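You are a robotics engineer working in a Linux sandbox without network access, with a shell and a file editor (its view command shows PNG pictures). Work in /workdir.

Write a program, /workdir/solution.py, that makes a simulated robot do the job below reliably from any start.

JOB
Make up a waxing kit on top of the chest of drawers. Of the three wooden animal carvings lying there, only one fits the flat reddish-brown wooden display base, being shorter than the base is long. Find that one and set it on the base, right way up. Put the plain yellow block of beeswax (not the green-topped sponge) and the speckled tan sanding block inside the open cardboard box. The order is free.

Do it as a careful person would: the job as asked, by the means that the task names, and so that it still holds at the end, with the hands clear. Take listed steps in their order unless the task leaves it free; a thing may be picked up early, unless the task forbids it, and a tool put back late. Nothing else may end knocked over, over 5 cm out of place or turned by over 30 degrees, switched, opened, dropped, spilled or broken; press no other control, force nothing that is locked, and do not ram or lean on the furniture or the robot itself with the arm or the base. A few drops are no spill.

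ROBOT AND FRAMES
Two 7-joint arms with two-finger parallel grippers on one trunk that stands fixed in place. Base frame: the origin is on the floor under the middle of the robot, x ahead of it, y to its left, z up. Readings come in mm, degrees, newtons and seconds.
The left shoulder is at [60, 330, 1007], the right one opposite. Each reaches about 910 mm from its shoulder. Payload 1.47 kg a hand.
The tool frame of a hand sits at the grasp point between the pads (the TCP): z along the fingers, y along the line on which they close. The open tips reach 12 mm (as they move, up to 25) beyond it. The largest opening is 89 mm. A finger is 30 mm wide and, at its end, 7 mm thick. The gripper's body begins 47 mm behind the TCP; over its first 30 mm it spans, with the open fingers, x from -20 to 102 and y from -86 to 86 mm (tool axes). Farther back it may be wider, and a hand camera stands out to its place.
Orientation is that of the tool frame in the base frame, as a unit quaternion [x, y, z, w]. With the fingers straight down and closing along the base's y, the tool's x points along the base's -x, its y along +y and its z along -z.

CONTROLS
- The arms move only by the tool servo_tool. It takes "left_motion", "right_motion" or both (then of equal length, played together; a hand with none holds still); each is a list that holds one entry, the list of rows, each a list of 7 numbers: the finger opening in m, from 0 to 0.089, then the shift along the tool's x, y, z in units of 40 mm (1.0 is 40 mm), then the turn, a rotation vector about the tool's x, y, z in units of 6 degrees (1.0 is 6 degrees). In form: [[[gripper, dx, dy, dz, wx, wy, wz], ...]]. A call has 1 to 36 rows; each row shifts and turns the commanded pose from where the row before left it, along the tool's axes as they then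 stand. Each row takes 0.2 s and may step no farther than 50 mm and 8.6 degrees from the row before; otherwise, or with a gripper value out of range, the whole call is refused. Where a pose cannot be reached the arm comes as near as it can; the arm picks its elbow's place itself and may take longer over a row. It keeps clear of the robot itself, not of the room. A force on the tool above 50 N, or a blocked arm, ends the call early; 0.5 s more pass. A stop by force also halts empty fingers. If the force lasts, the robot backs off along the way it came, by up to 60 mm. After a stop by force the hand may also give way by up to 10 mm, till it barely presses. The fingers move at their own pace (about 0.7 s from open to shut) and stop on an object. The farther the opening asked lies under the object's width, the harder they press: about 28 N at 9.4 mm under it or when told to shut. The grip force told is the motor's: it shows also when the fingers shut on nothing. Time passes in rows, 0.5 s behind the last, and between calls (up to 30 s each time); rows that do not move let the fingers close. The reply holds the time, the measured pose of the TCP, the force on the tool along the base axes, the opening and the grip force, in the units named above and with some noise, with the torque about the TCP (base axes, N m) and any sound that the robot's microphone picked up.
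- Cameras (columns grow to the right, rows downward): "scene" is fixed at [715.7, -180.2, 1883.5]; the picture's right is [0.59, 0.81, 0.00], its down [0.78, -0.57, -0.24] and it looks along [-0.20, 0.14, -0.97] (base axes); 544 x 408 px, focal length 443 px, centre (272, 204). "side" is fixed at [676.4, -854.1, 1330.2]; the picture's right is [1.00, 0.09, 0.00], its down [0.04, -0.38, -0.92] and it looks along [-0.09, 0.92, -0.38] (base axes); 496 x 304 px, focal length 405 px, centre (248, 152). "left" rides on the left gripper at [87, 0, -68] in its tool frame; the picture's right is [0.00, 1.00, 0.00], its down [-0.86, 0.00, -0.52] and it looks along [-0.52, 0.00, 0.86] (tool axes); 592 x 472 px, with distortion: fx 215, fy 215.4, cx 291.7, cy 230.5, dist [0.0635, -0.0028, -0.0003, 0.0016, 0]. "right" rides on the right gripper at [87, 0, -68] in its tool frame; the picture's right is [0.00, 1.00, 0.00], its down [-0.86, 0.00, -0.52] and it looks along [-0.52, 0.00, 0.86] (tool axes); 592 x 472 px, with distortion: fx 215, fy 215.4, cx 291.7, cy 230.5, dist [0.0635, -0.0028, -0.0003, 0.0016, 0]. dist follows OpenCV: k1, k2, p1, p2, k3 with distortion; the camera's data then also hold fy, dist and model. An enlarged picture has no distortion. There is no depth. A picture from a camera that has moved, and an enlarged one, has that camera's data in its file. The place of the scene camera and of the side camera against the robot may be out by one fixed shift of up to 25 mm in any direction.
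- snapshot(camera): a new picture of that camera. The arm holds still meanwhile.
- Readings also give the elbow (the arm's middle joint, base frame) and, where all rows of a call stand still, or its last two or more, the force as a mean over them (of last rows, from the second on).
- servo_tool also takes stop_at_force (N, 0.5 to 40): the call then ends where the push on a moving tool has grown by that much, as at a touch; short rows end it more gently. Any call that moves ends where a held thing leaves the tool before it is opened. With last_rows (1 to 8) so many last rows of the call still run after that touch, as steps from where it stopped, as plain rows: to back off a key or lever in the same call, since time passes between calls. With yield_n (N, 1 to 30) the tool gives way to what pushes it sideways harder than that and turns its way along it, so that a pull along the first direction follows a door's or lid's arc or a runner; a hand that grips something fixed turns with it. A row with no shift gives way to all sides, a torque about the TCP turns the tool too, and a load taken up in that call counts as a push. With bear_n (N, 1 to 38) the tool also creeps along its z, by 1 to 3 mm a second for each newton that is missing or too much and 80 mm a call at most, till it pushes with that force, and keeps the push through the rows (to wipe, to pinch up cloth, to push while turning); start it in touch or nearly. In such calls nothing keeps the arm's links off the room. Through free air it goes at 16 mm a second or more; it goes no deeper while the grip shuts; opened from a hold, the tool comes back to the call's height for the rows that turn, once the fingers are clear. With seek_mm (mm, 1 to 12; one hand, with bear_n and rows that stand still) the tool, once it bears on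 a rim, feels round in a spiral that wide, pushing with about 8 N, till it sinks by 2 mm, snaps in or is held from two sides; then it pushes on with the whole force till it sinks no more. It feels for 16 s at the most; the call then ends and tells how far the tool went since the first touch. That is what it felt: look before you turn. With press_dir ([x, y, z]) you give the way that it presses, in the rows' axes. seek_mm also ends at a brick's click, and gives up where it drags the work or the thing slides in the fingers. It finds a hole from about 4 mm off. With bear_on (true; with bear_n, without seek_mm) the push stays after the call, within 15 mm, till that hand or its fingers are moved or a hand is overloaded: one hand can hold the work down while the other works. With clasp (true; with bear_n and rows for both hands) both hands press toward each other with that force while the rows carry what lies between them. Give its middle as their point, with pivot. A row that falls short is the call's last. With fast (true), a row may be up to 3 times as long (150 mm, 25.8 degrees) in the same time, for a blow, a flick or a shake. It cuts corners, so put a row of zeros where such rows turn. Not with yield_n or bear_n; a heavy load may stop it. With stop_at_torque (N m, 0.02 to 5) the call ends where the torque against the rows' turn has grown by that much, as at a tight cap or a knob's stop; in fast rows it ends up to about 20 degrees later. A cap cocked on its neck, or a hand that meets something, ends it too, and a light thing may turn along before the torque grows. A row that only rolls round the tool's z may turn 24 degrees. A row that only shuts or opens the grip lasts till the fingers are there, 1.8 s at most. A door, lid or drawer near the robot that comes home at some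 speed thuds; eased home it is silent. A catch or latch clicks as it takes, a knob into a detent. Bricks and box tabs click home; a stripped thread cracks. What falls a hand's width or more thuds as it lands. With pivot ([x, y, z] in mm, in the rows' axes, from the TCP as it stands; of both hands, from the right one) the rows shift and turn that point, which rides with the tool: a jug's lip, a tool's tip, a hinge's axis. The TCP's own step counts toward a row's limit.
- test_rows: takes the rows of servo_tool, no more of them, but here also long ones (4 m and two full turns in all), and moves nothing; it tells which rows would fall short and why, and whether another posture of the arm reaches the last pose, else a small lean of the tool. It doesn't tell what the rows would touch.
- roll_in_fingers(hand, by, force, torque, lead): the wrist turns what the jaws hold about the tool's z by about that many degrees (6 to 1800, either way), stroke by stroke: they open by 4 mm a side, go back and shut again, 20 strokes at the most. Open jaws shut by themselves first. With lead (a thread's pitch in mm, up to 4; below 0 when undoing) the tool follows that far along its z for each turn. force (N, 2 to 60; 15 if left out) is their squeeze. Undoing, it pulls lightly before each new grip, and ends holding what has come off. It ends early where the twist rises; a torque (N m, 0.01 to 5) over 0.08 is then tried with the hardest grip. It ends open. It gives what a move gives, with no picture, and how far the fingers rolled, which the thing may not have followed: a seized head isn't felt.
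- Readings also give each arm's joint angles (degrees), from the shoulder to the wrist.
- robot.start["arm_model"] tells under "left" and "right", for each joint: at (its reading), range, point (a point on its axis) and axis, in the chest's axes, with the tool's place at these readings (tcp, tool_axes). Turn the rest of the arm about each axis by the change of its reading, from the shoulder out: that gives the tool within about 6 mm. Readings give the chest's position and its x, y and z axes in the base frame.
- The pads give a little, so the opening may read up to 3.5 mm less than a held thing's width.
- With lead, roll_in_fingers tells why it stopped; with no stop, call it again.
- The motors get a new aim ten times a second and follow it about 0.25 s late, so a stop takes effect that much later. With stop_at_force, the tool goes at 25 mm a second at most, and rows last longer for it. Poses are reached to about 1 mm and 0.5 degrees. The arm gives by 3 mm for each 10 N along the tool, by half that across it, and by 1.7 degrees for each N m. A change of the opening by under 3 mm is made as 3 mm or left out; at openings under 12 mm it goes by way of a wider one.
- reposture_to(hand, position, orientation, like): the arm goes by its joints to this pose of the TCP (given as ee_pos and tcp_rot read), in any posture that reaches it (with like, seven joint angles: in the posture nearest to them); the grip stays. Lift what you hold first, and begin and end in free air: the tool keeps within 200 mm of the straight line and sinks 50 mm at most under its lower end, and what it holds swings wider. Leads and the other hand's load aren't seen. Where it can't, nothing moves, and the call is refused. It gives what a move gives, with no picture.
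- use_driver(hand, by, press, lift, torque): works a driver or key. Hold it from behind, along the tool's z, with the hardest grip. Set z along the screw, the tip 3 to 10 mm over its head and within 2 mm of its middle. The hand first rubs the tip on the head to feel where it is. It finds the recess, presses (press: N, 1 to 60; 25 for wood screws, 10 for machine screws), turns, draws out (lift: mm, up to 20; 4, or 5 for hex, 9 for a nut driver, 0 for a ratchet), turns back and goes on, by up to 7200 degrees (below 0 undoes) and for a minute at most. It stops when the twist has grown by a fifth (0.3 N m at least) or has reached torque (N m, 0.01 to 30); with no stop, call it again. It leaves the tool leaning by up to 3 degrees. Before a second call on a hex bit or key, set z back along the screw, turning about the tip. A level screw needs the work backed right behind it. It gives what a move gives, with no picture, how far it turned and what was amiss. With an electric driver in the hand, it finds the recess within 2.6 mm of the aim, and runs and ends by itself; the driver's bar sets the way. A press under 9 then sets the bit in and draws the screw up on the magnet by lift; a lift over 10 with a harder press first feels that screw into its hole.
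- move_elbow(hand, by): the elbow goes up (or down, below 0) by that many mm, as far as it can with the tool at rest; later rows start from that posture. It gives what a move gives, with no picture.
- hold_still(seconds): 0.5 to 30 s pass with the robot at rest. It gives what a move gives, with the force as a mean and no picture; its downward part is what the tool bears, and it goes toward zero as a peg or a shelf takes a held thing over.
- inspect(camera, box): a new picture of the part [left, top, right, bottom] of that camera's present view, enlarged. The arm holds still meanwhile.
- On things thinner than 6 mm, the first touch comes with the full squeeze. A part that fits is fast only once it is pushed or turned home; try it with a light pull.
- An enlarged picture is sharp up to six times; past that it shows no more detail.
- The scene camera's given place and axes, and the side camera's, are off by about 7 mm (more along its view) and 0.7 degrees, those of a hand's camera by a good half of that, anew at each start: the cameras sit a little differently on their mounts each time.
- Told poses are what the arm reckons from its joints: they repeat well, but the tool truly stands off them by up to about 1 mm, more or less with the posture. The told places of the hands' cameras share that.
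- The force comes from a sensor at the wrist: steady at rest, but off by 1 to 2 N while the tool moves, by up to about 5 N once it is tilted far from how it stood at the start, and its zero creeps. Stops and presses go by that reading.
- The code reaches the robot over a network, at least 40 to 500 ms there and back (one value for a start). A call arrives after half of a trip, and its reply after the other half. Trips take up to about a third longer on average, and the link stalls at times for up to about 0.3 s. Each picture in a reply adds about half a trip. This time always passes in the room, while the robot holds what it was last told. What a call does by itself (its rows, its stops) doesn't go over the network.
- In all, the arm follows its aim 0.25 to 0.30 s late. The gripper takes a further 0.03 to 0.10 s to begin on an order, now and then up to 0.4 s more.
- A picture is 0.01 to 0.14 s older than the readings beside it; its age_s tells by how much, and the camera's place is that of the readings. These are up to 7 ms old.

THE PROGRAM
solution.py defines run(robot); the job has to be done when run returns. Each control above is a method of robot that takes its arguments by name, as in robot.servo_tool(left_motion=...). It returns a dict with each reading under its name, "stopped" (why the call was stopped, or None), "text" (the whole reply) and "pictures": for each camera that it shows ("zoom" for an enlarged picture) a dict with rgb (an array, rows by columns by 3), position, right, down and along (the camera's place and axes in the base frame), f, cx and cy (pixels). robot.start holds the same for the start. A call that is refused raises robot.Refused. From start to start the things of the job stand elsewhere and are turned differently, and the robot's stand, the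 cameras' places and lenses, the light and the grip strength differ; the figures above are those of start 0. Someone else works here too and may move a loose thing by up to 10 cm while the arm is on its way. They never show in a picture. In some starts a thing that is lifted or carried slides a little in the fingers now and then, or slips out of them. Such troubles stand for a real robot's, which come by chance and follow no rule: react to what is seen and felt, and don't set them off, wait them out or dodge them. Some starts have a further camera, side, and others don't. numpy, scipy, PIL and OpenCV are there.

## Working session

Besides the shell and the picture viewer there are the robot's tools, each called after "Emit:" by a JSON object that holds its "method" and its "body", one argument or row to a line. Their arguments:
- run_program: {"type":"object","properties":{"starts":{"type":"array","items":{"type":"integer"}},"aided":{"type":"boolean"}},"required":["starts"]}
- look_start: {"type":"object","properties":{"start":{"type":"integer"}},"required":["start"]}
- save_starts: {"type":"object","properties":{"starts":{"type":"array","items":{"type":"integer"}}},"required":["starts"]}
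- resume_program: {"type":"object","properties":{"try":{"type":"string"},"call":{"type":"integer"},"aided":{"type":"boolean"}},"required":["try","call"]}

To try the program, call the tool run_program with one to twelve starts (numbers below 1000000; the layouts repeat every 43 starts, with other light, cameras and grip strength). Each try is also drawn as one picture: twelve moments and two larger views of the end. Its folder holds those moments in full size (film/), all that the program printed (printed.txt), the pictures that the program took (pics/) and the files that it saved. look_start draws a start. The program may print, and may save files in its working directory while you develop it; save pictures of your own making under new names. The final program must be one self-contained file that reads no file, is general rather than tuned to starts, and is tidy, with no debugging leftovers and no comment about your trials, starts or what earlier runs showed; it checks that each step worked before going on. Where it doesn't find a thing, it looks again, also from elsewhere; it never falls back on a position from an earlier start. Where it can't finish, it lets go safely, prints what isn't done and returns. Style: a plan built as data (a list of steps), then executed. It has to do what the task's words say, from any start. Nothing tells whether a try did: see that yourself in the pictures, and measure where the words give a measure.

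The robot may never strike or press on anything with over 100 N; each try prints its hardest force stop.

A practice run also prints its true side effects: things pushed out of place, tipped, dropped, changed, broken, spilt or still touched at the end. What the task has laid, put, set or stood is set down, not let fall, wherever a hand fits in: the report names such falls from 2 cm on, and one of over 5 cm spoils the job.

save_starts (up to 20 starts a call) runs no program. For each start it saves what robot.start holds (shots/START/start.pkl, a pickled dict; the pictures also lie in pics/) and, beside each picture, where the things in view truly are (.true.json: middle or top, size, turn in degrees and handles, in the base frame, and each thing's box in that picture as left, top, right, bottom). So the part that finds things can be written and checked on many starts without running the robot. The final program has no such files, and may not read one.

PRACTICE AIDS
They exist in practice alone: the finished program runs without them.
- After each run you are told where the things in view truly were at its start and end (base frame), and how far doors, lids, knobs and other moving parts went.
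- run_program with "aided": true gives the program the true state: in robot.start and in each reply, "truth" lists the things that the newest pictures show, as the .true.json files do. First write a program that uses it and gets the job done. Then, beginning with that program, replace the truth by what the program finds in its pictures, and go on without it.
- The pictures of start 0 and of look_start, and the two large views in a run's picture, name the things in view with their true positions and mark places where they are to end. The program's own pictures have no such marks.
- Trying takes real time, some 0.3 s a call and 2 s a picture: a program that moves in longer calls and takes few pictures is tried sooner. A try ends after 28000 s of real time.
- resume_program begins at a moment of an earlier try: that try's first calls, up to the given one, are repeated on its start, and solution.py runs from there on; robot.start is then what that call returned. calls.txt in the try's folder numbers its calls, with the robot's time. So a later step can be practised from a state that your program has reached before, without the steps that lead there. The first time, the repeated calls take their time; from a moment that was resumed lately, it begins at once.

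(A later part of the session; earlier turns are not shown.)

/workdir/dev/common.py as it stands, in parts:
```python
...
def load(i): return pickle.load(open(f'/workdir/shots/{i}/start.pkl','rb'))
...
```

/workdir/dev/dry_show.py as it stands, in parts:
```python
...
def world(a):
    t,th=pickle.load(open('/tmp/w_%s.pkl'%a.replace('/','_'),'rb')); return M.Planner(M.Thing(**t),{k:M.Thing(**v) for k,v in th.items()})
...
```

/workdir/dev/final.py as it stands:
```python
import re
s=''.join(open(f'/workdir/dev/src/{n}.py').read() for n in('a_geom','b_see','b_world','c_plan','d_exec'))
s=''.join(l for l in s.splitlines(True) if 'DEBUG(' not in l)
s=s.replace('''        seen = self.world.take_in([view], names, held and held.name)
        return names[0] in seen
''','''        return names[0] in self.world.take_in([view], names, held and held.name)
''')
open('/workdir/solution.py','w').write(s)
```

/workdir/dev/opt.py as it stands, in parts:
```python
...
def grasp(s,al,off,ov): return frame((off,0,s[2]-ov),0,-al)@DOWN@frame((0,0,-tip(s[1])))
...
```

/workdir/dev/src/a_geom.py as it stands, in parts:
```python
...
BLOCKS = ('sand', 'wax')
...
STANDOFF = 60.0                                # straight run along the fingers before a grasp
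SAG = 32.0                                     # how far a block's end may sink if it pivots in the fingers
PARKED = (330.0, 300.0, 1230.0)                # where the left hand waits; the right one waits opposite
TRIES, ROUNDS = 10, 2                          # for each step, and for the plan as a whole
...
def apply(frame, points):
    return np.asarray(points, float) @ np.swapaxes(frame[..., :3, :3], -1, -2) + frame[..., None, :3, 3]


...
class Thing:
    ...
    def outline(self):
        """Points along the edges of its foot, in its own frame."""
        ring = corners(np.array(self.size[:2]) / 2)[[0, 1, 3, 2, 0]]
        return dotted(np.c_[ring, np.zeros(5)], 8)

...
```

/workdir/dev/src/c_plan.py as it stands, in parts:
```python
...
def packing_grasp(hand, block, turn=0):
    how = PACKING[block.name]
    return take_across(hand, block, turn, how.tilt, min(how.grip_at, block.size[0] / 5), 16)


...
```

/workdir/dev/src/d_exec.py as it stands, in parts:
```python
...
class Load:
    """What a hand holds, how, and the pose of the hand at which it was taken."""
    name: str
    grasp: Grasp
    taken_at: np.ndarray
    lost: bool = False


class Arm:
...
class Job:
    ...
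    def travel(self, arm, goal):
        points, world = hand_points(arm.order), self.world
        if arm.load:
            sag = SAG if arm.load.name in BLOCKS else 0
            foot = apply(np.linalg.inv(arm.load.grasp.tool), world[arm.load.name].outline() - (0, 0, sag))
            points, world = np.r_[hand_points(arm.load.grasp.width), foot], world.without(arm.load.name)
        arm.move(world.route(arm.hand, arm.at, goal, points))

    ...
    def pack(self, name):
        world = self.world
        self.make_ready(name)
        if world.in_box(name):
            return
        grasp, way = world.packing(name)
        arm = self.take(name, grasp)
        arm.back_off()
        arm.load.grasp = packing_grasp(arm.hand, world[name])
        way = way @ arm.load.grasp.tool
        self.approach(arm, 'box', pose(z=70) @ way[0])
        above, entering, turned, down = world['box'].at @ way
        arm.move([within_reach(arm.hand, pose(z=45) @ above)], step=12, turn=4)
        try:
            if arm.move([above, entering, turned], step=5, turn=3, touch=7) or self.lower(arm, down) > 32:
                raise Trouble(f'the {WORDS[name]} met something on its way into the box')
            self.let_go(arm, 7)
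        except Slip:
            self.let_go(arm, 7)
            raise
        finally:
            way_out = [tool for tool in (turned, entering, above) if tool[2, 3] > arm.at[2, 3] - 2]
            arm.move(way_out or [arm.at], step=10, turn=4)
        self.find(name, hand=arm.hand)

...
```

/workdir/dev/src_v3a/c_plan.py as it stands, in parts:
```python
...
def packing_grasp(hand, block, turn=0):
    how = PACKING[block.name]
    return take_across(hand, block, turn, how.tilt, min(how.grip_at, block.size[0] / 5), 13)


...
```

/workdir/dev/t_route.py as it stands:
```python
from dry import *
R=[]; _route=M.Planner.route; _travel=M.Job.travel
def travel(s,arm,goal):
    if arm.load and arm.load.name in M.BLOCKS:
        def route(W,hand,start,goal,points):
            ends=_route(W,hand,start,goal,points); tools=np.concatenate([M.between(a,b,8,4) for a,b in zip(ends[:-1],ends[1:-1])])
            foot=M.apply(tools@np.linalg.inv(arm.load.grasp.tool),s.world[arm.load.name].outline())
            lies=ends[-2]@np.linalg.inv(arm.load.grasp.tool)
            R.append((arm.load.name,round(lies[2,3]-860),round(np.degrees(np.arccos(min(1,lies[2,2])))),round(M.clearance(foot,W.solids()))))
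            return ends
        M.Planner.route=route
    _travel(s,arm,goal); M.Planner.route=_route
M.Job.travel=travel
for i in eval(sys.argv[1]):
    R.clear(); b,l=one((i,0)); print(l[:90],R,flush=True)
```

View /tmp/w.png

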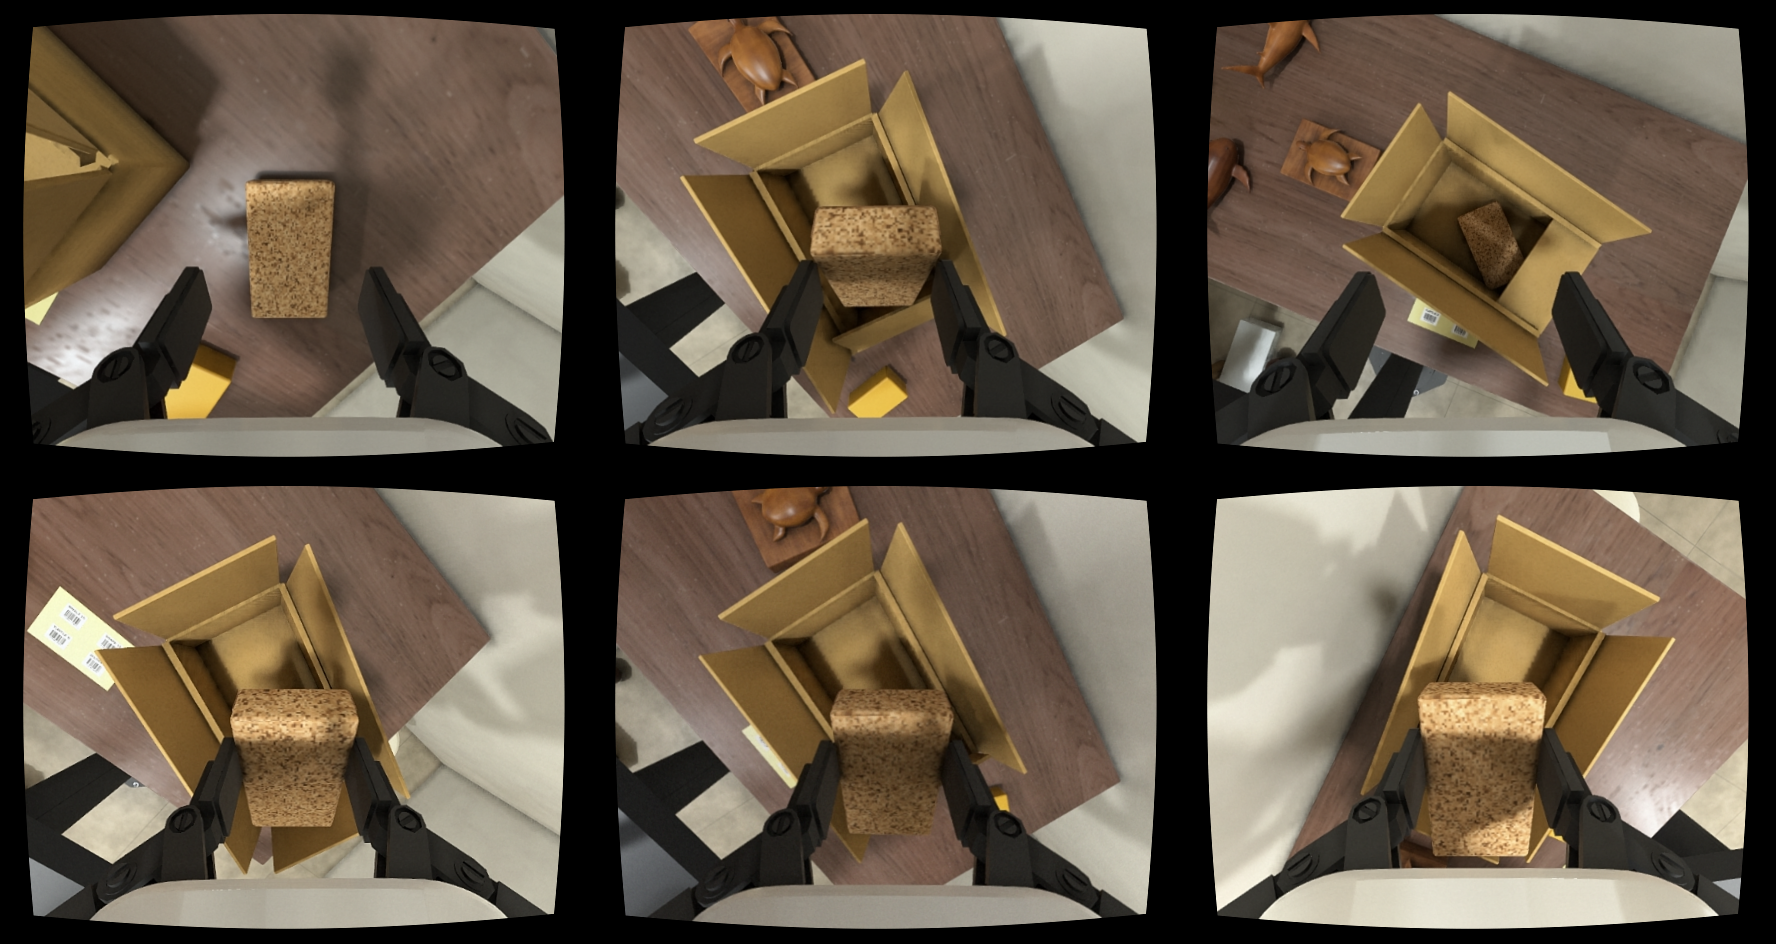

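```bash
cd /workdir/dev; python - <<'E'
def sub(f,a,b):
    s=open(f).read(); assert s.count(a)==1,(f,a); open(f,'w').write(s.replace(a,b))
sub('src/c_plan.py','block.size[0] / 5), 16)','block.size[0] / 5), 13)')
sub('src/a_geom.py',"SAG = 32.0                                     # how far a block's end may sink if it pivots in the fingers\n",
 "SAG = 0.6                                      # how far a block held off its middle may swing down, in its lengths\n")
sub('src/d_exec.py','''    taken_at: np.ndarray
    lost: bool = False
''','''    taken_at: np.ndarray
    sag: float = 0.0                           # room to keep under it, in case it swings down in the fingers
    lost: bool = False
''')
sub('src/d_exec.py','''            sag = SAG if arm.load.name in BLOCKS else 0
            foot = apply(np.linalg.inv(arm.load.grasp.tool), world[arm.load.name].outline() - (0, 0, sag))
''','''            foot = apply(np.linalg.inv(arm.load.grasp.tool), world[arm.load.name].outline() - (0, 0, arm.load.sag))
''')
sub('src/d_exec.py','''        arm.load.grasp = packing_grasp(arm.hand, world[name])
''','''        arm.load.grasp, arm.load.sag = packing_grasp(arm.hand, world[name]), SAG * world[name].size[0]
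''')
E
cat dry.py | head -80; time python t_route.py "range(0,43,3)" | cut -c1-260
```

```text
from data import *
import time,io,contextlib,multiprocessing as mp
M=module('a_geom','b_see','b_world','c_plan','d_exec')
def layout(i):
    T=truth(i); T.update({k:v for k,v in (truth(i+43) if i+43<60 else {}).items() if k not in T}); t=tr(T.values())
    if 'card' in t: card=M.pose(*t['card']['xy'],860,t['card']['yaw'])
    elif not any('price label' in k for k in T):
        v=M.View(load(i)['pictures']['scene']); pl=np.c_[tuple(M.grid(np.arange(550,700,4),np.arange(-300,100,4)))]
        f=max((v.refine(g,v.seen) for g in v.search(M.Thing('labels',M.pose(),M.SIZES['labels']),pl,v.seen)),key=lambda f:f[1])[0]
        card=M.pose(588 if f.xy[0]<605 else 638,f.xy[1],860)
    else:
        off={'dolphin':(-16,-25),'turtle':(-16,25),'shark':(16,-25),'whale':(16,25)}
        n=next(n for n in off if n+' price label' in T); l=T[n+' price label']; card=M.pose(*l['centre'][:2],860,l['yaw']+90)@M.pose(-off[n][0],-off[n][1])
    th={n:M.Thing(n,M.pose(*o['xy'],860,o['yaw']),M.SIZES[n],doubt=2.) for n,o in t.items() if n in M.SIZES}
    th['labels']=M.Thing('labels',card@M.pose(yaw=90),M.SIZES['labels'],doubt=2.)
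    th['carving']=M.Thing('carving',M.pose(*t['carving']['xy'],860,t['carving']['yaw'])@M.pose(2.5),(80,79,24),waist=46.,grip_at=-6.,doubt=2.)
    for k,(x,y,a,s) in enumerate(((42,390,0,(158,90,48)),(275,370,0,(160,80,48)),(160,510,90,(120,80,48)))): th[k]=M.Thing('obstacle',card@M.pose(x,y,0,a),s)
    tops=[]
    if abs(M.yaw_of(card))<5: tops=[M.Thing('top',M.pose(card[0,3]+161,y,860,90),(1006,503,0)) for y in(134,84,34,-16,-66)]
    else: tops=[M.Thing('top',card@M.pose(161,y,0,90),(1006,503,0)) for y in(230,200,170,140,110,80,50)]
    for top in tops:
        if all(top.holds(x,15) for x in th.values()) and top.holds(th['box'],60): break
    return top,th
class FakeArm(M.Arm):
    def __init__(s,job,hand): s.job,s.hand,s.order,s.load,s.parked,s.width=job,hand,M.OPEN,None,False,M.OPEN; s.at=M.hand_pose(350,150*(1 if hand=='left' else -1),1200,0,0)
    def move(s,tools,step=30,turn=6,touch=None,within=8):
        if M.slack(s.hand,np.array(tools)).min()<-8: raise M.Trouble('out of reach')
        s.parked=False; path=[s.at]
        for t in tools: path+=list(M.between(path[-1],t,10,4))
        j=s.job; sl=M.slack(s.hand,np.array(path)).min(); j.slack=min(j.slack,sl)
        if s.load and s.load.name!='box' and not s.load.lost and j.slips.get(s.load.name,0)>0 and not touch and j.rng.random()<.45:
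            n=s.load.name; j.slips[n]-=1; W=j.world; s.at=path[j.rng.integers(len(path))]; lies=s.at@np.linalg.inv(s.load.grasp.tool); t=W[n]
            for k in range(400):
                at=M.pose(*(lies[:2,3]+j.rng.normal(0,8+(lies[2,3]-860)/8+k/4,2)),860,M.yaw_of(lies)+j.rng.normal(0,20))
                if W.overhang(t,at).max()<10 and all(M.gap(at,t.size,o.at,o.size)>1 for o in W.others(n,'labels')): break
            j.landed[n]=M.replace(t,at=at); j.log.append('!'+n); s.load.lost=True; s.width=0; raise M.Slip('slipped')
        skip=[s.load.name] if s.load else []
        W=j.world.without(*skip,j.target); c=M.clearance(M.apply(np.array(path),M.hand_points(round(s.load.grasp.width if s.load else s.order))),W.solids())
        if c<j.clear[0]: j.clear=(c,j.ctx)
        s.at=path[-1]; return False
    def grip(s,o): s.order=min(o,M.OPEN); s.width=s.order or s.job.expect; return s.width
    def draw_in(s): pass
    def swing_to(s,t): s.at=t; s.parked=False; s.width=s.order=M.OPEN
class Dry(M.Job):
    def __init__(s,i,seed):
        s.arms={h:FakeArm(s,h) for h in M.SHOULDERS}; s.world=M.Planner(*layout(i)); s.home=None; s.mounting_tries=0; s.bumps=0; s.missed=set(); s.slack=1e9; s.clear=(1e9,''); s.log=[]; s.target=None; s.ctx=''
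        s.rng=np.random.default_rng([i,seed]); s.todo={n for n in('carving','wax','sand') if seed%4 and s.rng.random()<.6}
        W=s.world; N=s.rng.normal; W.top=M.replace(W.top,at=W.top.at@M.pose(N(0,5),N(0,2),0,N(0,.3))); s.err={}; s.landed={}; s.slips={n:int(s.rng.integers(0,3))*(seed>=100) for n in('carving','wax','sand')}
        for k,t in list(W.things.items()):
            if t.name=='obstacle': W.things[k]=M.replace(t,at=t.at@M.pose(N(0,4),N(0,4),0,N(0,10)),size=(t.size[0]+N(0,6),t.size[1]+N(0,6),48))
    def survey(s): pass
    def observe(s,arm,*names):
        W=s.world; n=names[0]
        for m in list(s.landed): W.things[m]=s.landed.pop(m); s.err.pop(m,None)
        if n in s.todo and arm.at[2,3]<1060:
            s.todo.discard(n); t=W[n]
            for _ in range(100):
                a=s.rng.uniform(0,6.3); r=s.rng.uniform(40,100); at=M.pose(*(t.xy+r*np.array([np.cos(a),np.sin(a)])),860,M.yaw_of(t.at)+s.rng.uniform(-25,25))
                if W.overhang(t,at).max()<0 and all(M.gap(at,t.size,o.at,o.size)>(20 if o.name=='box' else 8) for o in W.others(n)): W.things[n]=M.replace(t,at=at); s.log.append('~'+n); break
        for m in names:
            if m in W.things:
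                e=M.pose(*s.rng.normal(0,1.3,2),0,s.rng.normal(0,.5)); W.things[m]=M.replace(W[m],at=W[m].at@np.linalg.inv(s.err.get(m,np.eye(4)))@e,doubt=2.); s.err[m]=e
        return True
    def take(s,name,grasp):
        s.expect=grasp.width; s.target=name; s.ctx=name; a=super().take(name,grasp)
        s.log.append(f'{name}:{grasp.hand[0]}'); return a
    def shift(s,*a): s.log.append('shift'); super().shift(*a)
    def slide_box(s,way): a=s.world['box'].xy; super().slide_box(way); s.log.append('%d'%np.linalg.norm(a-s.world['box'].xy))
_recover=M.Job.recover
def one(a):
    i,seed=a; t0=time.time(); j=Dry(i,seed); M.Job=lambda r:j; o=io.StringIO()
    M.TRIES=10; stuck=[]
    def recover(bumped):
        l=o.getvalue().strip().split('\n')[-1]
        if ('no room' in l or 'no hand' in l or 'no flap' in l):
            if not stuck: pickle.dump((j.world.top.__dict__,{k:t.__dict__ for k,t in j.world.things.items()}),open(f'/tmp/stuck_{i}_{seed}.pkl','wb'))
            stuck.append(l)
        _recover(j,bumped)
    j.recover=recover
    def carry_out(job,step):
0/0 ok carving:l shift wax:r box:r 151 sand:r wax:r box:r 146 t1 sl16 cl-1wax 4s  [('wax', 58, 0, 28), ('sand', 242, 14, 87), ('wax', 213, 4, 68)]
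3/0 ok carving:l shift wax:r box:r 147 sand:r wax:r box:r 147 t2 sl16 cl-1sand 5s  [('wax', 58, 0, 87), ('sand', 241, 10, 89), ('wax', 212, 10, 66)]
6/0 ok carving:l shift sand:r shift wax:r box:r 125 sand:r wax:r box:r 123 t1 sl15 cl-1san [('sand', 163, 0, 21), ('wax', 164, 8, 21), ('sand', 241, 14, 85), ('wax', 212, 10, 63)]
9/0 ok carving:l shift sand:r shift wax:r box:r 118 sand:r wax:r box:r 118 t24 sl15 cl-1wa [('sand', 58, 0, 92), ('wax', 164, 8, 22), ('sand', 241, 12, 86), ('wax', 212, 8, 64)]
12/0 ok carving:l box:r 221 sand:r wax:r box:r 222 t1 sl15 cl-1sand 2s  [('sand', 241, 12, 85), ('wax', 212, 10, 64)]
15/0 ok carving:l shift wax:r box:r 119 sand:r wax:r box:r 122 t1 sl19 cl-1sand 4s  [('wax', 58, 0, 38), ('sand', 226, 10, 75), ('wax', 212, 8, 70)]
18/0 ok carving:l shift sand:r shift wax:r box:r 119 sand:r wax:r box:r 118 t1 sl15 cl-1wa [('sand', 58, 0, 50), ('wax', 52, 0, 81), ('sand', 241, 12, 86), ('wax', 212, 10, 64)]
21/0 ok carving:l shift sand:r shift wax:r box:r 123 sand:r wax:r box:r 125 t0 sl15 cl-1sa [('sand', 57, 0, 32), ('wax', 73, 0, 43), ('sand', 241, 14, 85), ('wax', 212, 10, 65)]
24/0 ok carving:l box:r 212 sand:r wax:r box:r 214 t26 sl12 cl-1sand 3s  [('sand', 241, 14, 85), ('wax', 212, 8, 65)]
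27/0 ok carving:l box:r 116 sand:r wax:r box:r 110 t1 sl16 cl-1sand 4s  [('sand', 241, 12, 88), ('wax', 212, 8, 70)]
30/0 ok carving:l shift wax:r box:r 120 sand:r wax:r box:r 117 t0 sl16 cl-1wax 5s  [('wax', 58, 0, 51), ('sand', 241, 10, 90), ('wax', 212, 10, 69)]
33/0 ok carving:l shift sand:r box:r 147 sand:r wax:r box:r 154 t24 sl15 cl-1sand 5s  [('sand', 58, 0, 33), ('sand', 241, 12, 88), ('wax', 212, 8, 66)]
36/0 ok carving:l sand:r wax:r t26 sl15 cl-1sand 1s  [('sand', 242, 12, 90), ('wax', 213, 2, 69)]
39/0 ok carving:l shift sand:r shift wax:r box:l 96 sand:r wax:r box:l 95 t1 sl18 cl-1sand [('sand', 58, 0, 65), ('wax', 58, 0, 99), ('sand', 241, 14, 84), ('wax', 212, 10, 65)]
42/0 ok carving:l box:r 73 sand:r wax:r box:r 75 t1 sl16 cl-1sand 3s  [('sand', 241, 12, 91), ('wax', 212, 8, 66)]
real	1m11.369s
user	1m7.103s
sys	0m0.509s
```

```bash
cd /workdir/dev; sed -i 's/^SAG = 0.6 /SAG = 0.5 /' src/a_geom.py; python t_route.py "range(1,43,5)" | cut -c1-260; python final.py; cd ..; python -m py_compile solution.py; awk 'length>120' solution.py; grep -n -i -E "debug|trial|truth|pickle" solution.py; cp solution.py dev/final_v8.py; diff dev/final_v6.py solution.py
```

```text
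1/0 ok carving:l shift sand:r box:r 80 sand:r wax:r box:r 86 t1 sl16 cl-1sand 5s  [('sand', 58, 0, 55), ('sand', 226, 10, 75), ('wax', 212, 10, 64)]
6/0 ok carving:l shift sand:r shift wax:r box:r 125 sand:r wax:r box:r 123 t1 sl15 cl-1san [('sand', 163, 0, 21), ('wax', 164, 8, 21), ('sand', 226, 12, 72), ('wax', 212, 10, 63)]
11/0 ok carving:l shift sand:r box:l 55 sand:r wax:r box:r 49 t0 sl9 cl-1sand 6s  [('sand', 58, 2, 54), ('sand', 226, 8, 79), ('wax', 197, 8, 53)]
16/0 ok carving:l shift sand:r box:r 99 sand:r wax:r box:r 101 t1 sl15 cl-1wax 5s  [('sand', 157, 0, 15), ('sand', 226, 12, 77), ('wax', 212, 8, 65)]
21/0 ok carving:l shift sand:r shift wax:r box:r 123 sand:r wax:r box:r 125 t0 sl15 cl-1sa [('sand', 57, 0, 32), ('wax', 73, 0, 43), ('sand', 226, 12, 72), ('wax', 212, 10, 65)]
26/0 ok carving:l shift wax:r box:r 135 sand:r wax:r box:r 136 t1 sl15 cl-1sand 5s  [('wax', 163, 10, 24), ('sand', 226, 8, 77), ('wax', 197, 8, 53)]
31/0 ok carving:l shift wax:r box:r 64 sand:r wax:r box:r 60 t0 sl16 cl-1sand 4s  [('wax', 58, 0, 40), ('sand', 226, 10, 77), ('wax', 212, 8, 67)]
36/0 ok carving:l sand:r wax:r t26 sl17 cl-1sand 1s  [('sand', 227, 10, 77), ('wax', 198, 2, 54)]
41/0 ok carving:l box:r 188 sand:r wax:r box:r 189 t1 sl16 cl-1sand 3s  [('sand', 227, 10, 75), ('wax', 198, 4, 53)]
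34a35
> SAG = 0.5                                      # how far a block held off its middle may swing down, in its lengths
1172a1174
>     sag: float = 0.0                           # room to keep under it, in case it swings down in the fingers
1356c1358
<             foot = apply(np.linalg.inv(arm.load.grasp.tool), world[arm.load.name].outline())
---
>             foot = apply(np.linalg.inv(arm.load.grasp.tool), world[arm.load.name].outline() - (0, 0, arm.load.sag))
1512c1514
<         arm.load.grasp = packing_grasp(arm.hand, world[name])
---
>         arm.load.grasp, arm.load.sag = packing_grasp(arm.hand, world[name]), SAG * world[name].size[0]
```

Emit:
{"method": "run_program", "body": {
  "starts": [15601,15733,15865,15997,16129,16261,16393,16525,16657,16789,16921,17053]
}}

```text
start 15601: the program ran to its end; ended at 410 s after 214 calls; force stops 0; side effects: none; picture: runs/043_start15601/film.png
truly, at the start (base frame, mm): wooden turtle carving middle [590.0, 104.0, 872.0], turned 95.0 degrees; sanded display base middle [842.0, 94.0, 870.0], turned 138.0 degrees; beeswax block middle [640.0, -368.0, 872.0], turned -31.0 degrees; small mailer box top [767.0, -151.0, 863.0], turned -93.0 degrees; sanding block middle [895.0, -401.0, 875.0], turned -125.0 degrees; small mailer box front long flap middle [694.0, -147.0, 973.0], turned to 104.0 degrees (shut 0.0, open 110.0); small mailer box first short flap middle [773.0, -37.0, 969.0], turned to 98.0 degrees (shut 0.0, open 110.0); turtle price label middle [622.0, -85.0, 861.0], turned -90.0 degrees; whale price label middle [654.0, -85.0, 861.0], turned -90.0 degrees; pasteboard of price labels middle [638.0, -110.0, 861.0], turned 0.0 degrees; dolphin price label middle [622.0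, -135.0, 861.0], turned -90.0 degrees
truly, at the end (base frame, mm): wooden turtle carving middle [845.0, 96.0, 892.0], turned -157.0 degrees; sanded display base middle [842.0, 94.0, 870.0], turned 138.0 degrees; beeswax block middle [778.0, -94.0, 876.0], turned -141.0 degrees; small mailer box top [768.0, -152.0, 863.0], turned -94.0 degrees; sanding block middle [767.0, -192.0, 879.0], turned -133.0 degrees
truly, parts that move: small mailer box front long flap turns from 0 (shut) to 110 (open) degrees: 104 at the start, 100.7 to 104 on the way, 101 at the end; small mailer box first short flap turns from 0 (shut) to 110 (open) degrees: 98 at the start, 98 to 100.6 on the way, 100.6 at the end; small mailer box back long flap turns from 0 (shut) to 110 (open) degrees: 100 at the start, 100 to 101.9 on the way, 101.9 at the end; small mailer box second short flap turns from 0 (shut) to 110 (open) degrees: 102 at the start, 102 to 102.1 on the way, 102.1 at the end; top chest drawer slides from 0 (shut) to 393 (open) mm: 0 at the start, 0 to 0 on the way, 0 at the end
Trying to put the sanding block in the box: the sanding block slipped out of the fingers.
Trying to put the sanding block in the box: the sanding block slipped out of the fingers.
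The waxing kit is made up.

start 15733: the program ran to its end; ended at 312 s after 151 calls; force stops 0; side effects: none; picture: runs/043_start15733/film.png
truly, at the start (base frame, mm): wooden turtle carving middle [595.0, 54.0, 872.0], turned 176.0 degrees; sanded display base middle [791.0, 159.0, 870.0], turned -25.0 degrees; beeswax block middle [747.0, -98.0, 872.0], turned 49.0 degrees; small mailer box top [848.0, -275.0, 863.0], turned 33.0 degrees; sanding block middle [596.0, -395.0, 875.0], turned 53.0 degrees; turtle price label middle [587.0, -45.0, 861.0], turned -90.0 degrees; whale price label middle [619.0, -45.0, 861.0], turned -90.0 degrees; pasteboard of price labels middle [603.0, -70.0, 861.0], turned 0.0 degrees; dolphin price label middle [587.0, -95.0, 861.0], turned -90.0 degrees
truly, at the end (base frame, mm): wooden turtle carving middle [791.0, 161.0, 892.0], turned -124.0 degrees; sanded display base middle [792.0, 159.0, 870.0], turned -25.0 degrees; beeswax block middle [899.0, -249.0, 876.0], turned -15.0 degrees; small mailer box top [847.0, -276.0, 863.0], turned 33.0 degrees; sanding block middle [814.0, -300.0, 879.0], turned -7.0 degrees
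truly, parts that move: small mailer box back long flap turns from 0 (shut) to 110 (open) degrees: 100 at the start, 100 to 101.6 on the way, 101 at the end; small mailer box first short flap turns from 0 (shut) to 110 (open) degrees: 98 at the start, 98 to 98 on the way, 98 at the end; small mailer box front long flap turns from 0 (shut) to 110 (open) degrees: 104 at the start, 103.9 to 105.3 on the way, 105.3 at the end; small mailer box second short flap turns from 0 (shut) to 110 (open) degrees: 102 at the start, 102 to 102.3 on the way, 102.3 at the end; top chest drawer slides from 0 (shut) to 393 (open) mm: 0 at the start, 0 to 0 on the way, 0 at the end; second chest drawer slides from 0 (shut) to 393 (open) mm: 0 at the start, 0 to 0 on the way, 0 at the end
The waxing kit is made up.

start 15865: the program ran to its end; ended at 329 s after 171 calls; force stops 0; side effects: none; picture: runs/043_start15865/film.png
truly, at the start (base frame, mm): wooden turtle carving middle [610.0, 162.0, 872.0], turned 138.0 degrees; sanded display base middle [778.0, 148.0, 870.0], turned 76.0 degrees; beeswax block middle [749.0, -291.0, 872.0], turned 83.0 degrees; small mailer box top [888.0, -96.0, 863.0], turned -81.0 degrees; sanding block middle [562.0, -340.0, 875.0], turned -90.0 degrees; dolphin price label middle [572.0, -122.0, 861.0], turned -90.0 degrees; turtle price label middle [572.0, -72.0, 861.0], turned -90.0 degrees; pasteboard of price labels middle [588.0, -97.0, 861.0], turned 0.0 degrees; shark price label middle [604.0, -122.0, 861.0], turned -90.0 degrees; whale price label middle [604.0, -72.0, 861.0], turned -90.0 degrees
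truly, at the end (base frame, mm): wooden turtle carving middle [783.0, 148.0, 892.0], turned 166.0 degrees; sanded display base middle [778.0, 148.0, 870.0], turned 76.0 degrees; beeswax block middle [884.0, -38.0, 876.0], turned 52.0 degrees; small mailer box top [888.0, -97.0, 863.0], turned -80.0 degrees; sanding block middle [897.0, -135.0, 879.0], turned 60.0 degrees
truly, parts that move: small mailer box first short flap turns from 0 (shut) to 110 (open) degrees: 98 at the start, 98 to 99.1 on the way, 99.1 at the end; small mailer box front long flap turns from 0 (shut) to 110 (open) degrees: 104 at the start, 104 to 104.2 on the way, 104.2 at the end; small mailer box second short flap turns from 0 (shut) to 110 (open) degrees: 102 at the start, 100.7 to 102 on the way, 101.2 at the end; small mailer box back long flap turns from 0 (shut) to 110 (open) degrees: 100 at the start, 100 to 100.1 on the way, 100.1 at the end; top chest drawer slides from 0 (shut) to 393 (open) mm: 0 at the start, 0 to 0 on the way, 0 at the end
Trying to put the beeswax in the box: the beeswax slipped out of the fingers.
Trying to put the beeswax in the box: the beeswax slipped out of the fingers.
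The waxing kit is made up.

start 15997: the program ran to its end; ended at 391 s after 179 calls; force stops 0; side effects: none; picture: runs/043_start15997/film.png
truly, at the start (base frame, mm): wooden turtle carving middle [575.0, 112.0, 872.0], turned 178.0 degrees; sanded display base middle [761.0, 145.0, 870.0], turned 33.0 degrees; beeswax block middle [541.0, -374.0, 872.0], turned 106.0 degrees; small mailer box top [832.0, -142.0, 863.0], turned -27.0 degrees; sanding block middle [762.0, -335.0, 875.0], turned 106.0 degrees; dolphin price label middle [572.0, -98.0, 861.0], turned -90.0 degrees; turtle price label middle [572.0, -48.0, 861.0], turned -90.0 degrees; pasteboard of price labels middle [588.0, -73.0, 861.0], turned 0.0 degrees; shark price label middle [604.0, -98.0, 861.0], turned -90.0 degrees; whale price label middle [604.0, -48.0, 861.0], turned -90.0 degrees
truly, at the end (base frame, mm): wooden turtle carving middle [764.0, 144.0, 892.0], turned 123.0 degrees; sanded display base middle [761.0, 145.0, 870.0], turned 33.0 degrees; beeswax block middle [884.0, -164.0, 876.0], turned -161.0 degrees; small mailer box top [830.0, -142.0, 863.0], turned -27.0 degrees; sanding block middle [797.0, -125.0, 879.0], turned 13.0 degrees
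truly, parts that move: small mailer box first short flap turns from 0 (shut) to 110 (open) degrees: 98 at the start, 98 to 101.2 on the way, 100.9 at the end; small mailer box back long flap turns from 0 (shut) to 110 (open) degrees: 100 at the start, 100 to 106.3 on the way, 106.3 at the end; small mailer box front long flap turns from 0 (shut) to 110 (open) degrees: 104 at the start, 104 to 109.4 on the way, 109.4 at the end; small mailer box second short flap turns from 0 (shut) to 110 (open) degrees: 102 at the start, 102 to 102.1 on the way, 102.1 at the end; top chest drawer slides from 0 (shut) to 393 (open) mm: 0 at the start, 0 to 0 on the way, 0 at the end; second chest drawer slides from 0 (shut) to 393 (open) mm: 0 at the start, 0 to 0 on the way, 0 at the end
Trying to put the sanding block in the box: the sanding block is not where it was.
The waxing kit is made up.

start 16129: the program ran to its end; ended at 283 s after 154 calls; force stops 0; side effects: none; picture: runs/043_start16129/film.png
truly, at the start (base frame, mm): wooden turtle carving middle [581.0, 87.0, 872.0], turned -82.0 degrees; sanded display base middle [792.0, 205.0, 870.0], turned -22.0 degrees; beeswax block middle [689.0, 19.0, 872.0], turned 84.0 degrees; small mailer box top [793.0, -184.0, 863.0], turned -79.0 degrees; sanding block middle [564.0, -337.0, 875.0], turned -63.0 degrees; turtle price label middle [572.0, -14.0, 861.0], turned -90.0 degrees; dolphin price label middle [572.0, -64.0, 861.0], turned -90.0 degrees; whale price label middle [604.0, -14.0, 861.0], turned -90.0 degrees; pasteboard of price labels middle [588.0, -39.0, 861.0], turned 0.0 degrees; shark price label middle [604.0, -64.0, 861.0], turned -90.0 degrees; small mailer box front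 long flap middle [722.0, -198.0, 973.0], turned to 104.0 degrees (shut 0.0, open 110.0)
truly, at the end (base frame, mm): wooden turtle carving middle [791.0, 205.0, 892.0], turned 57.0 degrees; sanded display base middle [792.0, 205.0, 870.0], turned -22.0 degrees; beeswax block middle [803.0, -239.0, 876.0], turned -32.0 degrees; small mailer box top [789.0, -182.0, 863.0], turned -80.0 degrees; sanding block middle [784.0, -144.0, 879.0], turned -40.0 degrees
truly, parts that move: small mailer box front long flap turns from 0 (shut) to 110 (open) degrees: 104 at the start, 104 to 104.1 on the way, 104.1 at the end; small mailer box first short flap turns from 0 (shut) to 110 (open) degrees: 98 at the start, 98 to 101.8 on the way, 101.7 at the end; small mailer box second short flap turns from 0 (shut) to 110 (open) degrees: 102 at the start, 102 to 102 on the way, 102 at the end; small mailer box back long flap turns from 0 (shut) to 110 (open) degrees: 100 at the start, 100 to 101.8 on the way, 101.8 at the end; top chest drawer slides from 0 (shut) to 393 (open) mm: 0 at the start, 0 to 0 on the way, 0 at the end; second chest drawer slides from 0 (shut) to 393 (open) mm: 0 at the start, 0 to 0 on the way, 0 at the end
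The waxing kit is made up.

start 16261: the program ran to its end; ended at 262 s after 135 calls; force stops 0; side effects: none; picture: runs/043_start16261/film.png
truly, at the start (base frame, mm): wooden turtle carving middle [545.0, 48.0, 872.0], turned -104.0 degrees; sanded display base middle [727.0, 162.0, 870.0], turned -21.0 degrees; beeswax block middle [526.0, -333.0, 872.0], turned 108.0 degrees; small mailer box top [802.0, -55.0, 863.0], turned 30.0 degrees; sanding block middle [547.0, -185.0, 875.0], turned -10.0 degrees; turtle price label middle [572.0, -46.0, 861.0], turned -90.0 degrees; dolphin price label middle [572.0, -96.0, 861.0], turned -90.0 degrees; whale price label middle [604.0, -46.0, 861.0], turned -90.0 degrees; pasteboard of price labels middle [588.0, -71.0, 861.0], turned 0.0 degrees
truly, at the end (base frame, mm): wooden turtle carving middle [727.0, 162.0, 892.0], turned 70.0 degrees; sanded display base middle [727.0, 162.0, 870.0], turned -21.0 degrees; beeswax block middle [856.0, -32.0, 876.0], turned 163.0 degrees; small mailer box top [802.0, -55.0, 863.0], turned 30.0 degrees; sanding block middle [770.0, -78.0, 879.0], turned -9.0 degrees
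truly, parts that move: small mailer box first short flap turns from 0 (shut) to 110 (open) degrees: 98 at the start, 98 to 98.1 on the way, 98.1 at the end; small mailer box back long flap turns from 0 (shut) to 110 (open) degrees: 100 at the start, 100 to 101.5 on the way, 100.2 at the end; small mailer box front long flap turns from 0 (shut) to 110 (open) degrees: 104 at the start, 104 to 104.1 on the way, 104.1 at the end; small mailer box second short flap turns from 0 (shut) to 110 (open) degrees: 102 at the start, 102 to 102.1 on the way, 102.1 at the end; top chest drawer slides from 0 (shut) to 393 (open) mm: 0 at the start, 0 to 0 on the way, 0 at the end
The waxing kit is made up.

start 16393: the program ran to its end; ended at 371 s after 192 calls; force stops 0; side effects: none; picture: runs/043_start16393/film.png
truly, at the start (base frame, mm): wooden turtle carving middle [784.0, 2.0, 872.0], turned 93.0 degrees; sanded display base middle [780.0, 179.0, 870.0], turned 0.0 degrees; beeswax block middle [695.0, -174.0, 872.0], turned 172.0 degrees; small mailer box top [942.0, 124.0, 863.0], turned 103.0 degrees; sanding block middle [876.0, -303.0, 875.0], turned 171.0 degrees; dolphin price label middle [622.0, -86.0, 861.0], turned -90.0 degrees; turtle price label middle [622.0, -36.0, 861.0], turned -90.0 degrees; pasteboard of price labels middle [638.0, -61.0, 861.0], turned 0.0 degrees; shark price label middle [654.0, -86.0, 861.0], turned -90.0 degrees; whale price label middle [654.0, -36.0, 861.0], turned -90.0 degrees
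truly, at the end (base frame, mm): wooden turtle carving middle [781.0, 174.0, 892.0], turned 89.0 degrees; sanded display base middle [780.0, 179.0, 870.0], turned 0.0 degrees; beeswax block middle [930.0, 183.0, 876.0], turned -124.0 degrees; small mailer box top [940.0, 124.0, 863.0], turned 103.0 degrees; sanding block middle [951.0, 85.0, 879.0], turned -115.0 degrees
truly, parts that move: small mailer box back long flap turns from 0 (shut) to 110 (open) degrees: 100 at the start, 100 to 100.1 on the way, 100.1 at the end; small mailer box second short flap turns from 0 (shut) to 110 (open) degrees: 102 at the start, 100.9 to 102 on the way, 101.3 at the end; small mailer box first short flap turns from 0 (shut) to 110 (open) degrees: 98 at the start, 98 to 101.2 on the way, 100.8 at the end; small mailer box front long flap turns from 0 (shut) to 110 (open) degrees: 104 at the start, 104 to 104.2 on the way, 104.2 at the end; top chest drawer slides from 0 (shut) to 393 (open) mm: 0 at the start, 0 to 0 on the way, 0 at the end
The waxing kit is made up.

start 16525: the program ran to its end; ended at 384 s after 189 calls; force stops 0; side effects: none; picture: runs/043_start16525/film.png
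truly, at the start (base frame, mm): wooden turtle carving middle [588.0, 123.0, 872.0], turned -153.0 degrees; sanded display base middle [745.0, 137.0, 870.0], turned 57.0 degrees; beeswax block middle [574.0, -236.0, 872.0], turned 41.0 degrees; small mailer box top [819.0, -85.0, 863.0], turned -22.0 degrees; sanding block middle [751.0, -368.0, 875.0], turned 80.0 degrees; dolphin price label middle [572.0, -103.0, 861.0], turned -90.0 degrees; turtle price label middle [572.0, -53.0, 861.0], turned -90.0 degrees; pasteboard of price labels middle [588.0, -78.0, 861.0], turned 0.0 degrees; shark price label middle [604.0, -103.0, 861.0], turned -90.0 degrees; whale price label middle [604.0, -53.0, 861.0], turned -90.0 degrees
truly, at the end (base frame, mm): wooden turtle carving middle [750.0, 136.0, 892.0], turned 147.0 degrees; sanded display base middle [746.0, 138.0, 870.0], turned 57.0 degrees; beeswax block middle [871.0, -104.0, 876.0], turned 24.0 degrees; small mailer box top [816.0, -85.0, 863.0], turned -23.0 degrees; sanding block middle [779.0, -68.0, 879.0], turned 17.0 degrees
truly, parts that move: small mailer box first short flap turns from 0 (shut) to 110 (open) degrees: 98 at the start, 98 to 101.4 on the way, 101.4 at the end; small mailer box back long flap turns from 0 (shut) to 110 (open) degrees: 100 at the start, 100 to 100.8 on the way, 100.8 at the end; small mailer box front long flap turns from 0 (shut) to 110 (open) degrees: 104 at the start, 104 to 104.1 on the way, 104.1 at the end; small mailer box second short flap turns from 0 (shut) to 110 (open) degrees: 102 at the start, 102 to 102 on the way, 102 at the end; top chest drawer slides from 0 (shut) to 393 (open) mm: 0 at the start, 0 to 0 on the way, 0 at the end; second chest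 drawer slides from 0 (shut) to 393 (open) mm: 0 at the start, 0 to 0 on the way, 0 at the end
Trying to put the sanding block in the box: the fingers closed to 0 mm on the sanding block.
The waxing kit is made up.

start 16657: the program ran to its end; ended at 313 s after 163 calls; force stops 0; side effects: none; picture: runs/043_start16657/film.png
truly, at the start (base frame, mm): wooden turtle carving middle [541.0, 116.0, 872.0], turned 123.0 degrees; sanded display base middle [729.0, 149.0, 870.0], turned 117.0 degrees; beeswax block middle [571.0, -389.0, 872.0], turned -152.0 degrees; small mailer box top [811.0, -95.0, 863.0], turned 134.0 degrees; sanding block middle [803.0, -284.0, 875.0], turned -25.0 degrees; turtle price label middle [572.0, -36.0, 861.0], turned -90.0 degrees; whale price label middle [604.0, -36.0, 861.0], turned -90.0 degrees; pasteboard of price labels middle [588.0, -61.0, 861.0], turned 0.0 degrees; dolphin price label middle [572.0, -86.0, 861.0], turned -90.0 degrees; small mailer box second short flap middle [730.0, -11.0, 968.0], turned to 102.0 degrees (shut 0.0, open 110.0); shark price label middle [604.0, -86.0, 861.0], turned -90.0 degrees
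truly, at the end (base frame, mm): wooden turtle carving middle [732.0, 151.0, 892.0], turned -153.0 degrees; sanded display base middle [729.0, 149.0, 870.0], turned 117.0 degrees; beeswax block middle [852.0, -135.0, 876.0], turned -180.0 degrees; small mailer box top [808.0, -96.0, 863.0], turned 133.0 degrees; sanding block middle [783.0, -65.0, 879.0], turned 173.0 degrees
truly, parts that move: small mailer box second short flap turns from 0 (shut) to 110 (open) degrees: 102 at the start, 100.8 to 102 on the way, 101.1 at the end; small mailer box back long flap turns from 0 (shut) to 110 (open) degrees: 100 at the start, 99.9 to 100 on the way, 100 at the end; small mailer box front long flap turns from 0 (shut) to 110 (open) degrees: 104 at the start, 104 to 104.6 on the way, 104.6 at the end; small mailer box first short flap turns from 0 (shut) to 110 (open) degrees: 98 at the start, 98 to 100.7 on the way, 100.7 at the end; top chest drawer slides from 0 (shut) to 393 (open) mm: 0 at the start, 0 to 0 on the way, 0 at the end
Trying to set the carving that fits on the display base: the short carving is not where it was.
The waxing kit is made up.

start 16789: the program ran to its end; ended at 331 s after 179 calls; force stops 0; side effects: none; picture: runs/043_start16789/film.png
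truly, at the start (base frame, mm): wooden turtle carving middle [642.0, 143.0, 872.0], turned -121.0 degrees; sanded display base middle [792.0, 139.0, 870.0], turned -43.0 degrees; beeswax block middle [710.0, -6.0, 872.0], turned 106.0 degrees; small mailer box top [853.0, -278.0, 863.0], turned -98.0 degrees; sanding block middle [679.0, -388.0, 875.0], turned -148.0 degrees; turtle price label middle [604.0, -45.0, 861.0], turned -90.0 degrees; whale price label middle [636.0, -45.0, 861.0], turned -90.0 degrees; pasteboard of price labels middle [620.0, -70.0, 861.0], turned 0.0 degrees; dolphin price label middle [604.0, -95.0, 861.0], turned -90.0 degrees
truly, at the end (base frame, mm): wooden turtle carving middle [788.0, 136.0, 892.0], turned 42.0 degrees; sanded display base middle [792.0, 139.0, 870.0], turned -43.0 degrees; beeswax block middle [865.0, -221.0, 876.0], turned 36.0 degrees; small mailer box top [852.0, -278.0, 863.0], turned -97.0 degrees; sanding block middle [847.0, -318.0, 879.0], turned -137.0 degrees
truly, parts that move: small mailer box front long flap turns from 0 (shut) to 110 (open) degrees: 104 at the start, 103.9 to 104.1 on the way, 104.1 at the end; small mailer box first short flap turns from 0 (shut) to 110 (open) degrees: 98 at the start, 98 to 98.1 on the way, 98.1 at the end; small mailer box second short flap turns from 0 (shut) to 110 (open) degrees: 102 at the start, 100.7 to 102 on the way, 102 at the end; small mailer box back long flap turns from 0 (shut) to 110 (open) degrees: 100 at the start, 100 to 100.2 on the way, 100.2 at the end; top chest drawer slides from 0 (shut) to 393 (open) mm: 0 at the start, 0 to 0 on the way, 0 at the end
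Trying to set the carving that fits on the display base: the fingers closed to 0 mm on the short carving.
The waxing kit is made up.

start 16921: the program ran to its end; ended at 311 s after 154 calls; force stops 0; side effects: none; picture: runs/043_start16921/film.png
truly, at the start (base frame, mm): wooden turtle carving middle [627.0, -20.0, 872.0], turned -53.0 degrees; sanded display base middle [794.0, 88.0, 870.0], turned 59.0 degrees; beeswax block middle [747.0, -434.0, 872.0], turned 166.0 degrees; small mailer box top [836.0, -136.0, 863.0], turned -24.0 degrees; sanding block middle [724.0, -341.0, 875.0], turned 170.0 degrees; wooden stock dolphin carving middle [666.0, 730.0, 976.0], turned -177.0 degrees; wooden stock dolphin carving middle [658.0, 820.0, 976.0], turned 180.0 degrees
truly, at the end (base frame, mm): wooden turtle carving middle [793.0, 92.0, 892.0], turned -32.0 degrees; sanded display base middle [794.0, 90.0, 870.0], turned 57.0 degrees; beeswax block middle [890.0, -157.0, 876.0], turned -158.0 degrees; small mailer box top [835.0, -137.0, 863.0], turned -25.0 degrees; sanding block middle [801.0, -120.0, 879.0], turned 15.0 degrees
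truly, parts that move: small mailer box first short flap turns from 0 (shut) to 110 (open) degrees: 98 at the start, 98 to 101 on the way, 101 at the end; small mailer box front long flap turns from 0 (shut) to 110 (open) degrees: 104 at the start, 104 to 104.1 on the way, 104.1 at the end; small mailer box back long flap turns from 0 (shut) to 110 (open) degrees: 100 at the start, 100 to 104 on the way, 104 at the end; small mailer box second short flap turns from 0 (shut) to 110 (open) degrees: 102 at the start, 102 to 102.2 on the way, 102.2 at the end; top chest drawer slides from 0 (shut) to 393 (open) mm: 0 at the start, 0 to 0 on the way, 0 at the end
The waxing kit is made up.

start 17053: the program ran to its end; ended at 270 s after 139 calls; force stops 0; side effects: none; picture: runs/043_start17053/film.png
truly, at the start (base frame, mm): wooden turtle carving middle [602.0, 181.0, 872.0], turned 134.0 degrees; sanded display base middle [730.0, 165.0, 870.0], turned 0.0 degrees; beeswax block middle [594.0, -285.0, 872.0], turned -173.0 degrees; small mailer box top [845.0, -41.0, 863.0], turned 101.0 degrees; sanding block middle [769.0, -267.0, 875.0], turned -142.0 degrees; dolphin price label middle [572.0, -100.0, 861.0], turned -90.0 degrees; turtle price label middle [572.0, -50.0, 861.0], turned -90.0 degrees; pasteboard of price labels middle [588.0, -75.0, 861.0], turned 0.0 degrees; shark price label middle [604.0, -100.0, 861.0], turned -90.0 degrees; whale price label middle [604.0, -50.0, 861.0], turned -90.0 degrees
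truly, at the end (base frame, mm): wooden turtle carving middle [731.0, 163.0, 892.0], turned 89.0 degrees; sanded display base middle [730.0, 165.0, 870.0], turned 0.0 degrees; beeswax block middle [839.0, 15.0, 876.0], turned -126.0 degrees; small mailer box top [844.0, -41.0, 863.0], turned 101.0 degrees; sanding block middle [853.0, -82.0, 879.0], turned -119.0 degrees
truly, parts that move: small mailer box back long flap turns from 0 (shut) to 110 (open) degrees: 100 at the start, 100 to 100.1 on the way, 100.1 at the end; small mailer box second short flap turns from 0 (shut) to 110 (open) degrees: 102 at the start, 100.6 to 102 on the way, 100.7 at the end; small mailer box front long flap turns from 0 (shut) to 110 (open) degrees: 104 at the start, 104 to 104.5 on the way, 104.5 at the end; small mailer box first short flap turns from 0 (shut) to 110 (open) degrees: 98 at the start, 98 to 98.1 on the way, 98.1 at the end; top chest drawer slides from 0 (shut) to 393 (open) mm: 0 at the start, 0 to 0 on the way, 0 at the end
The waxing kit is made up.
```

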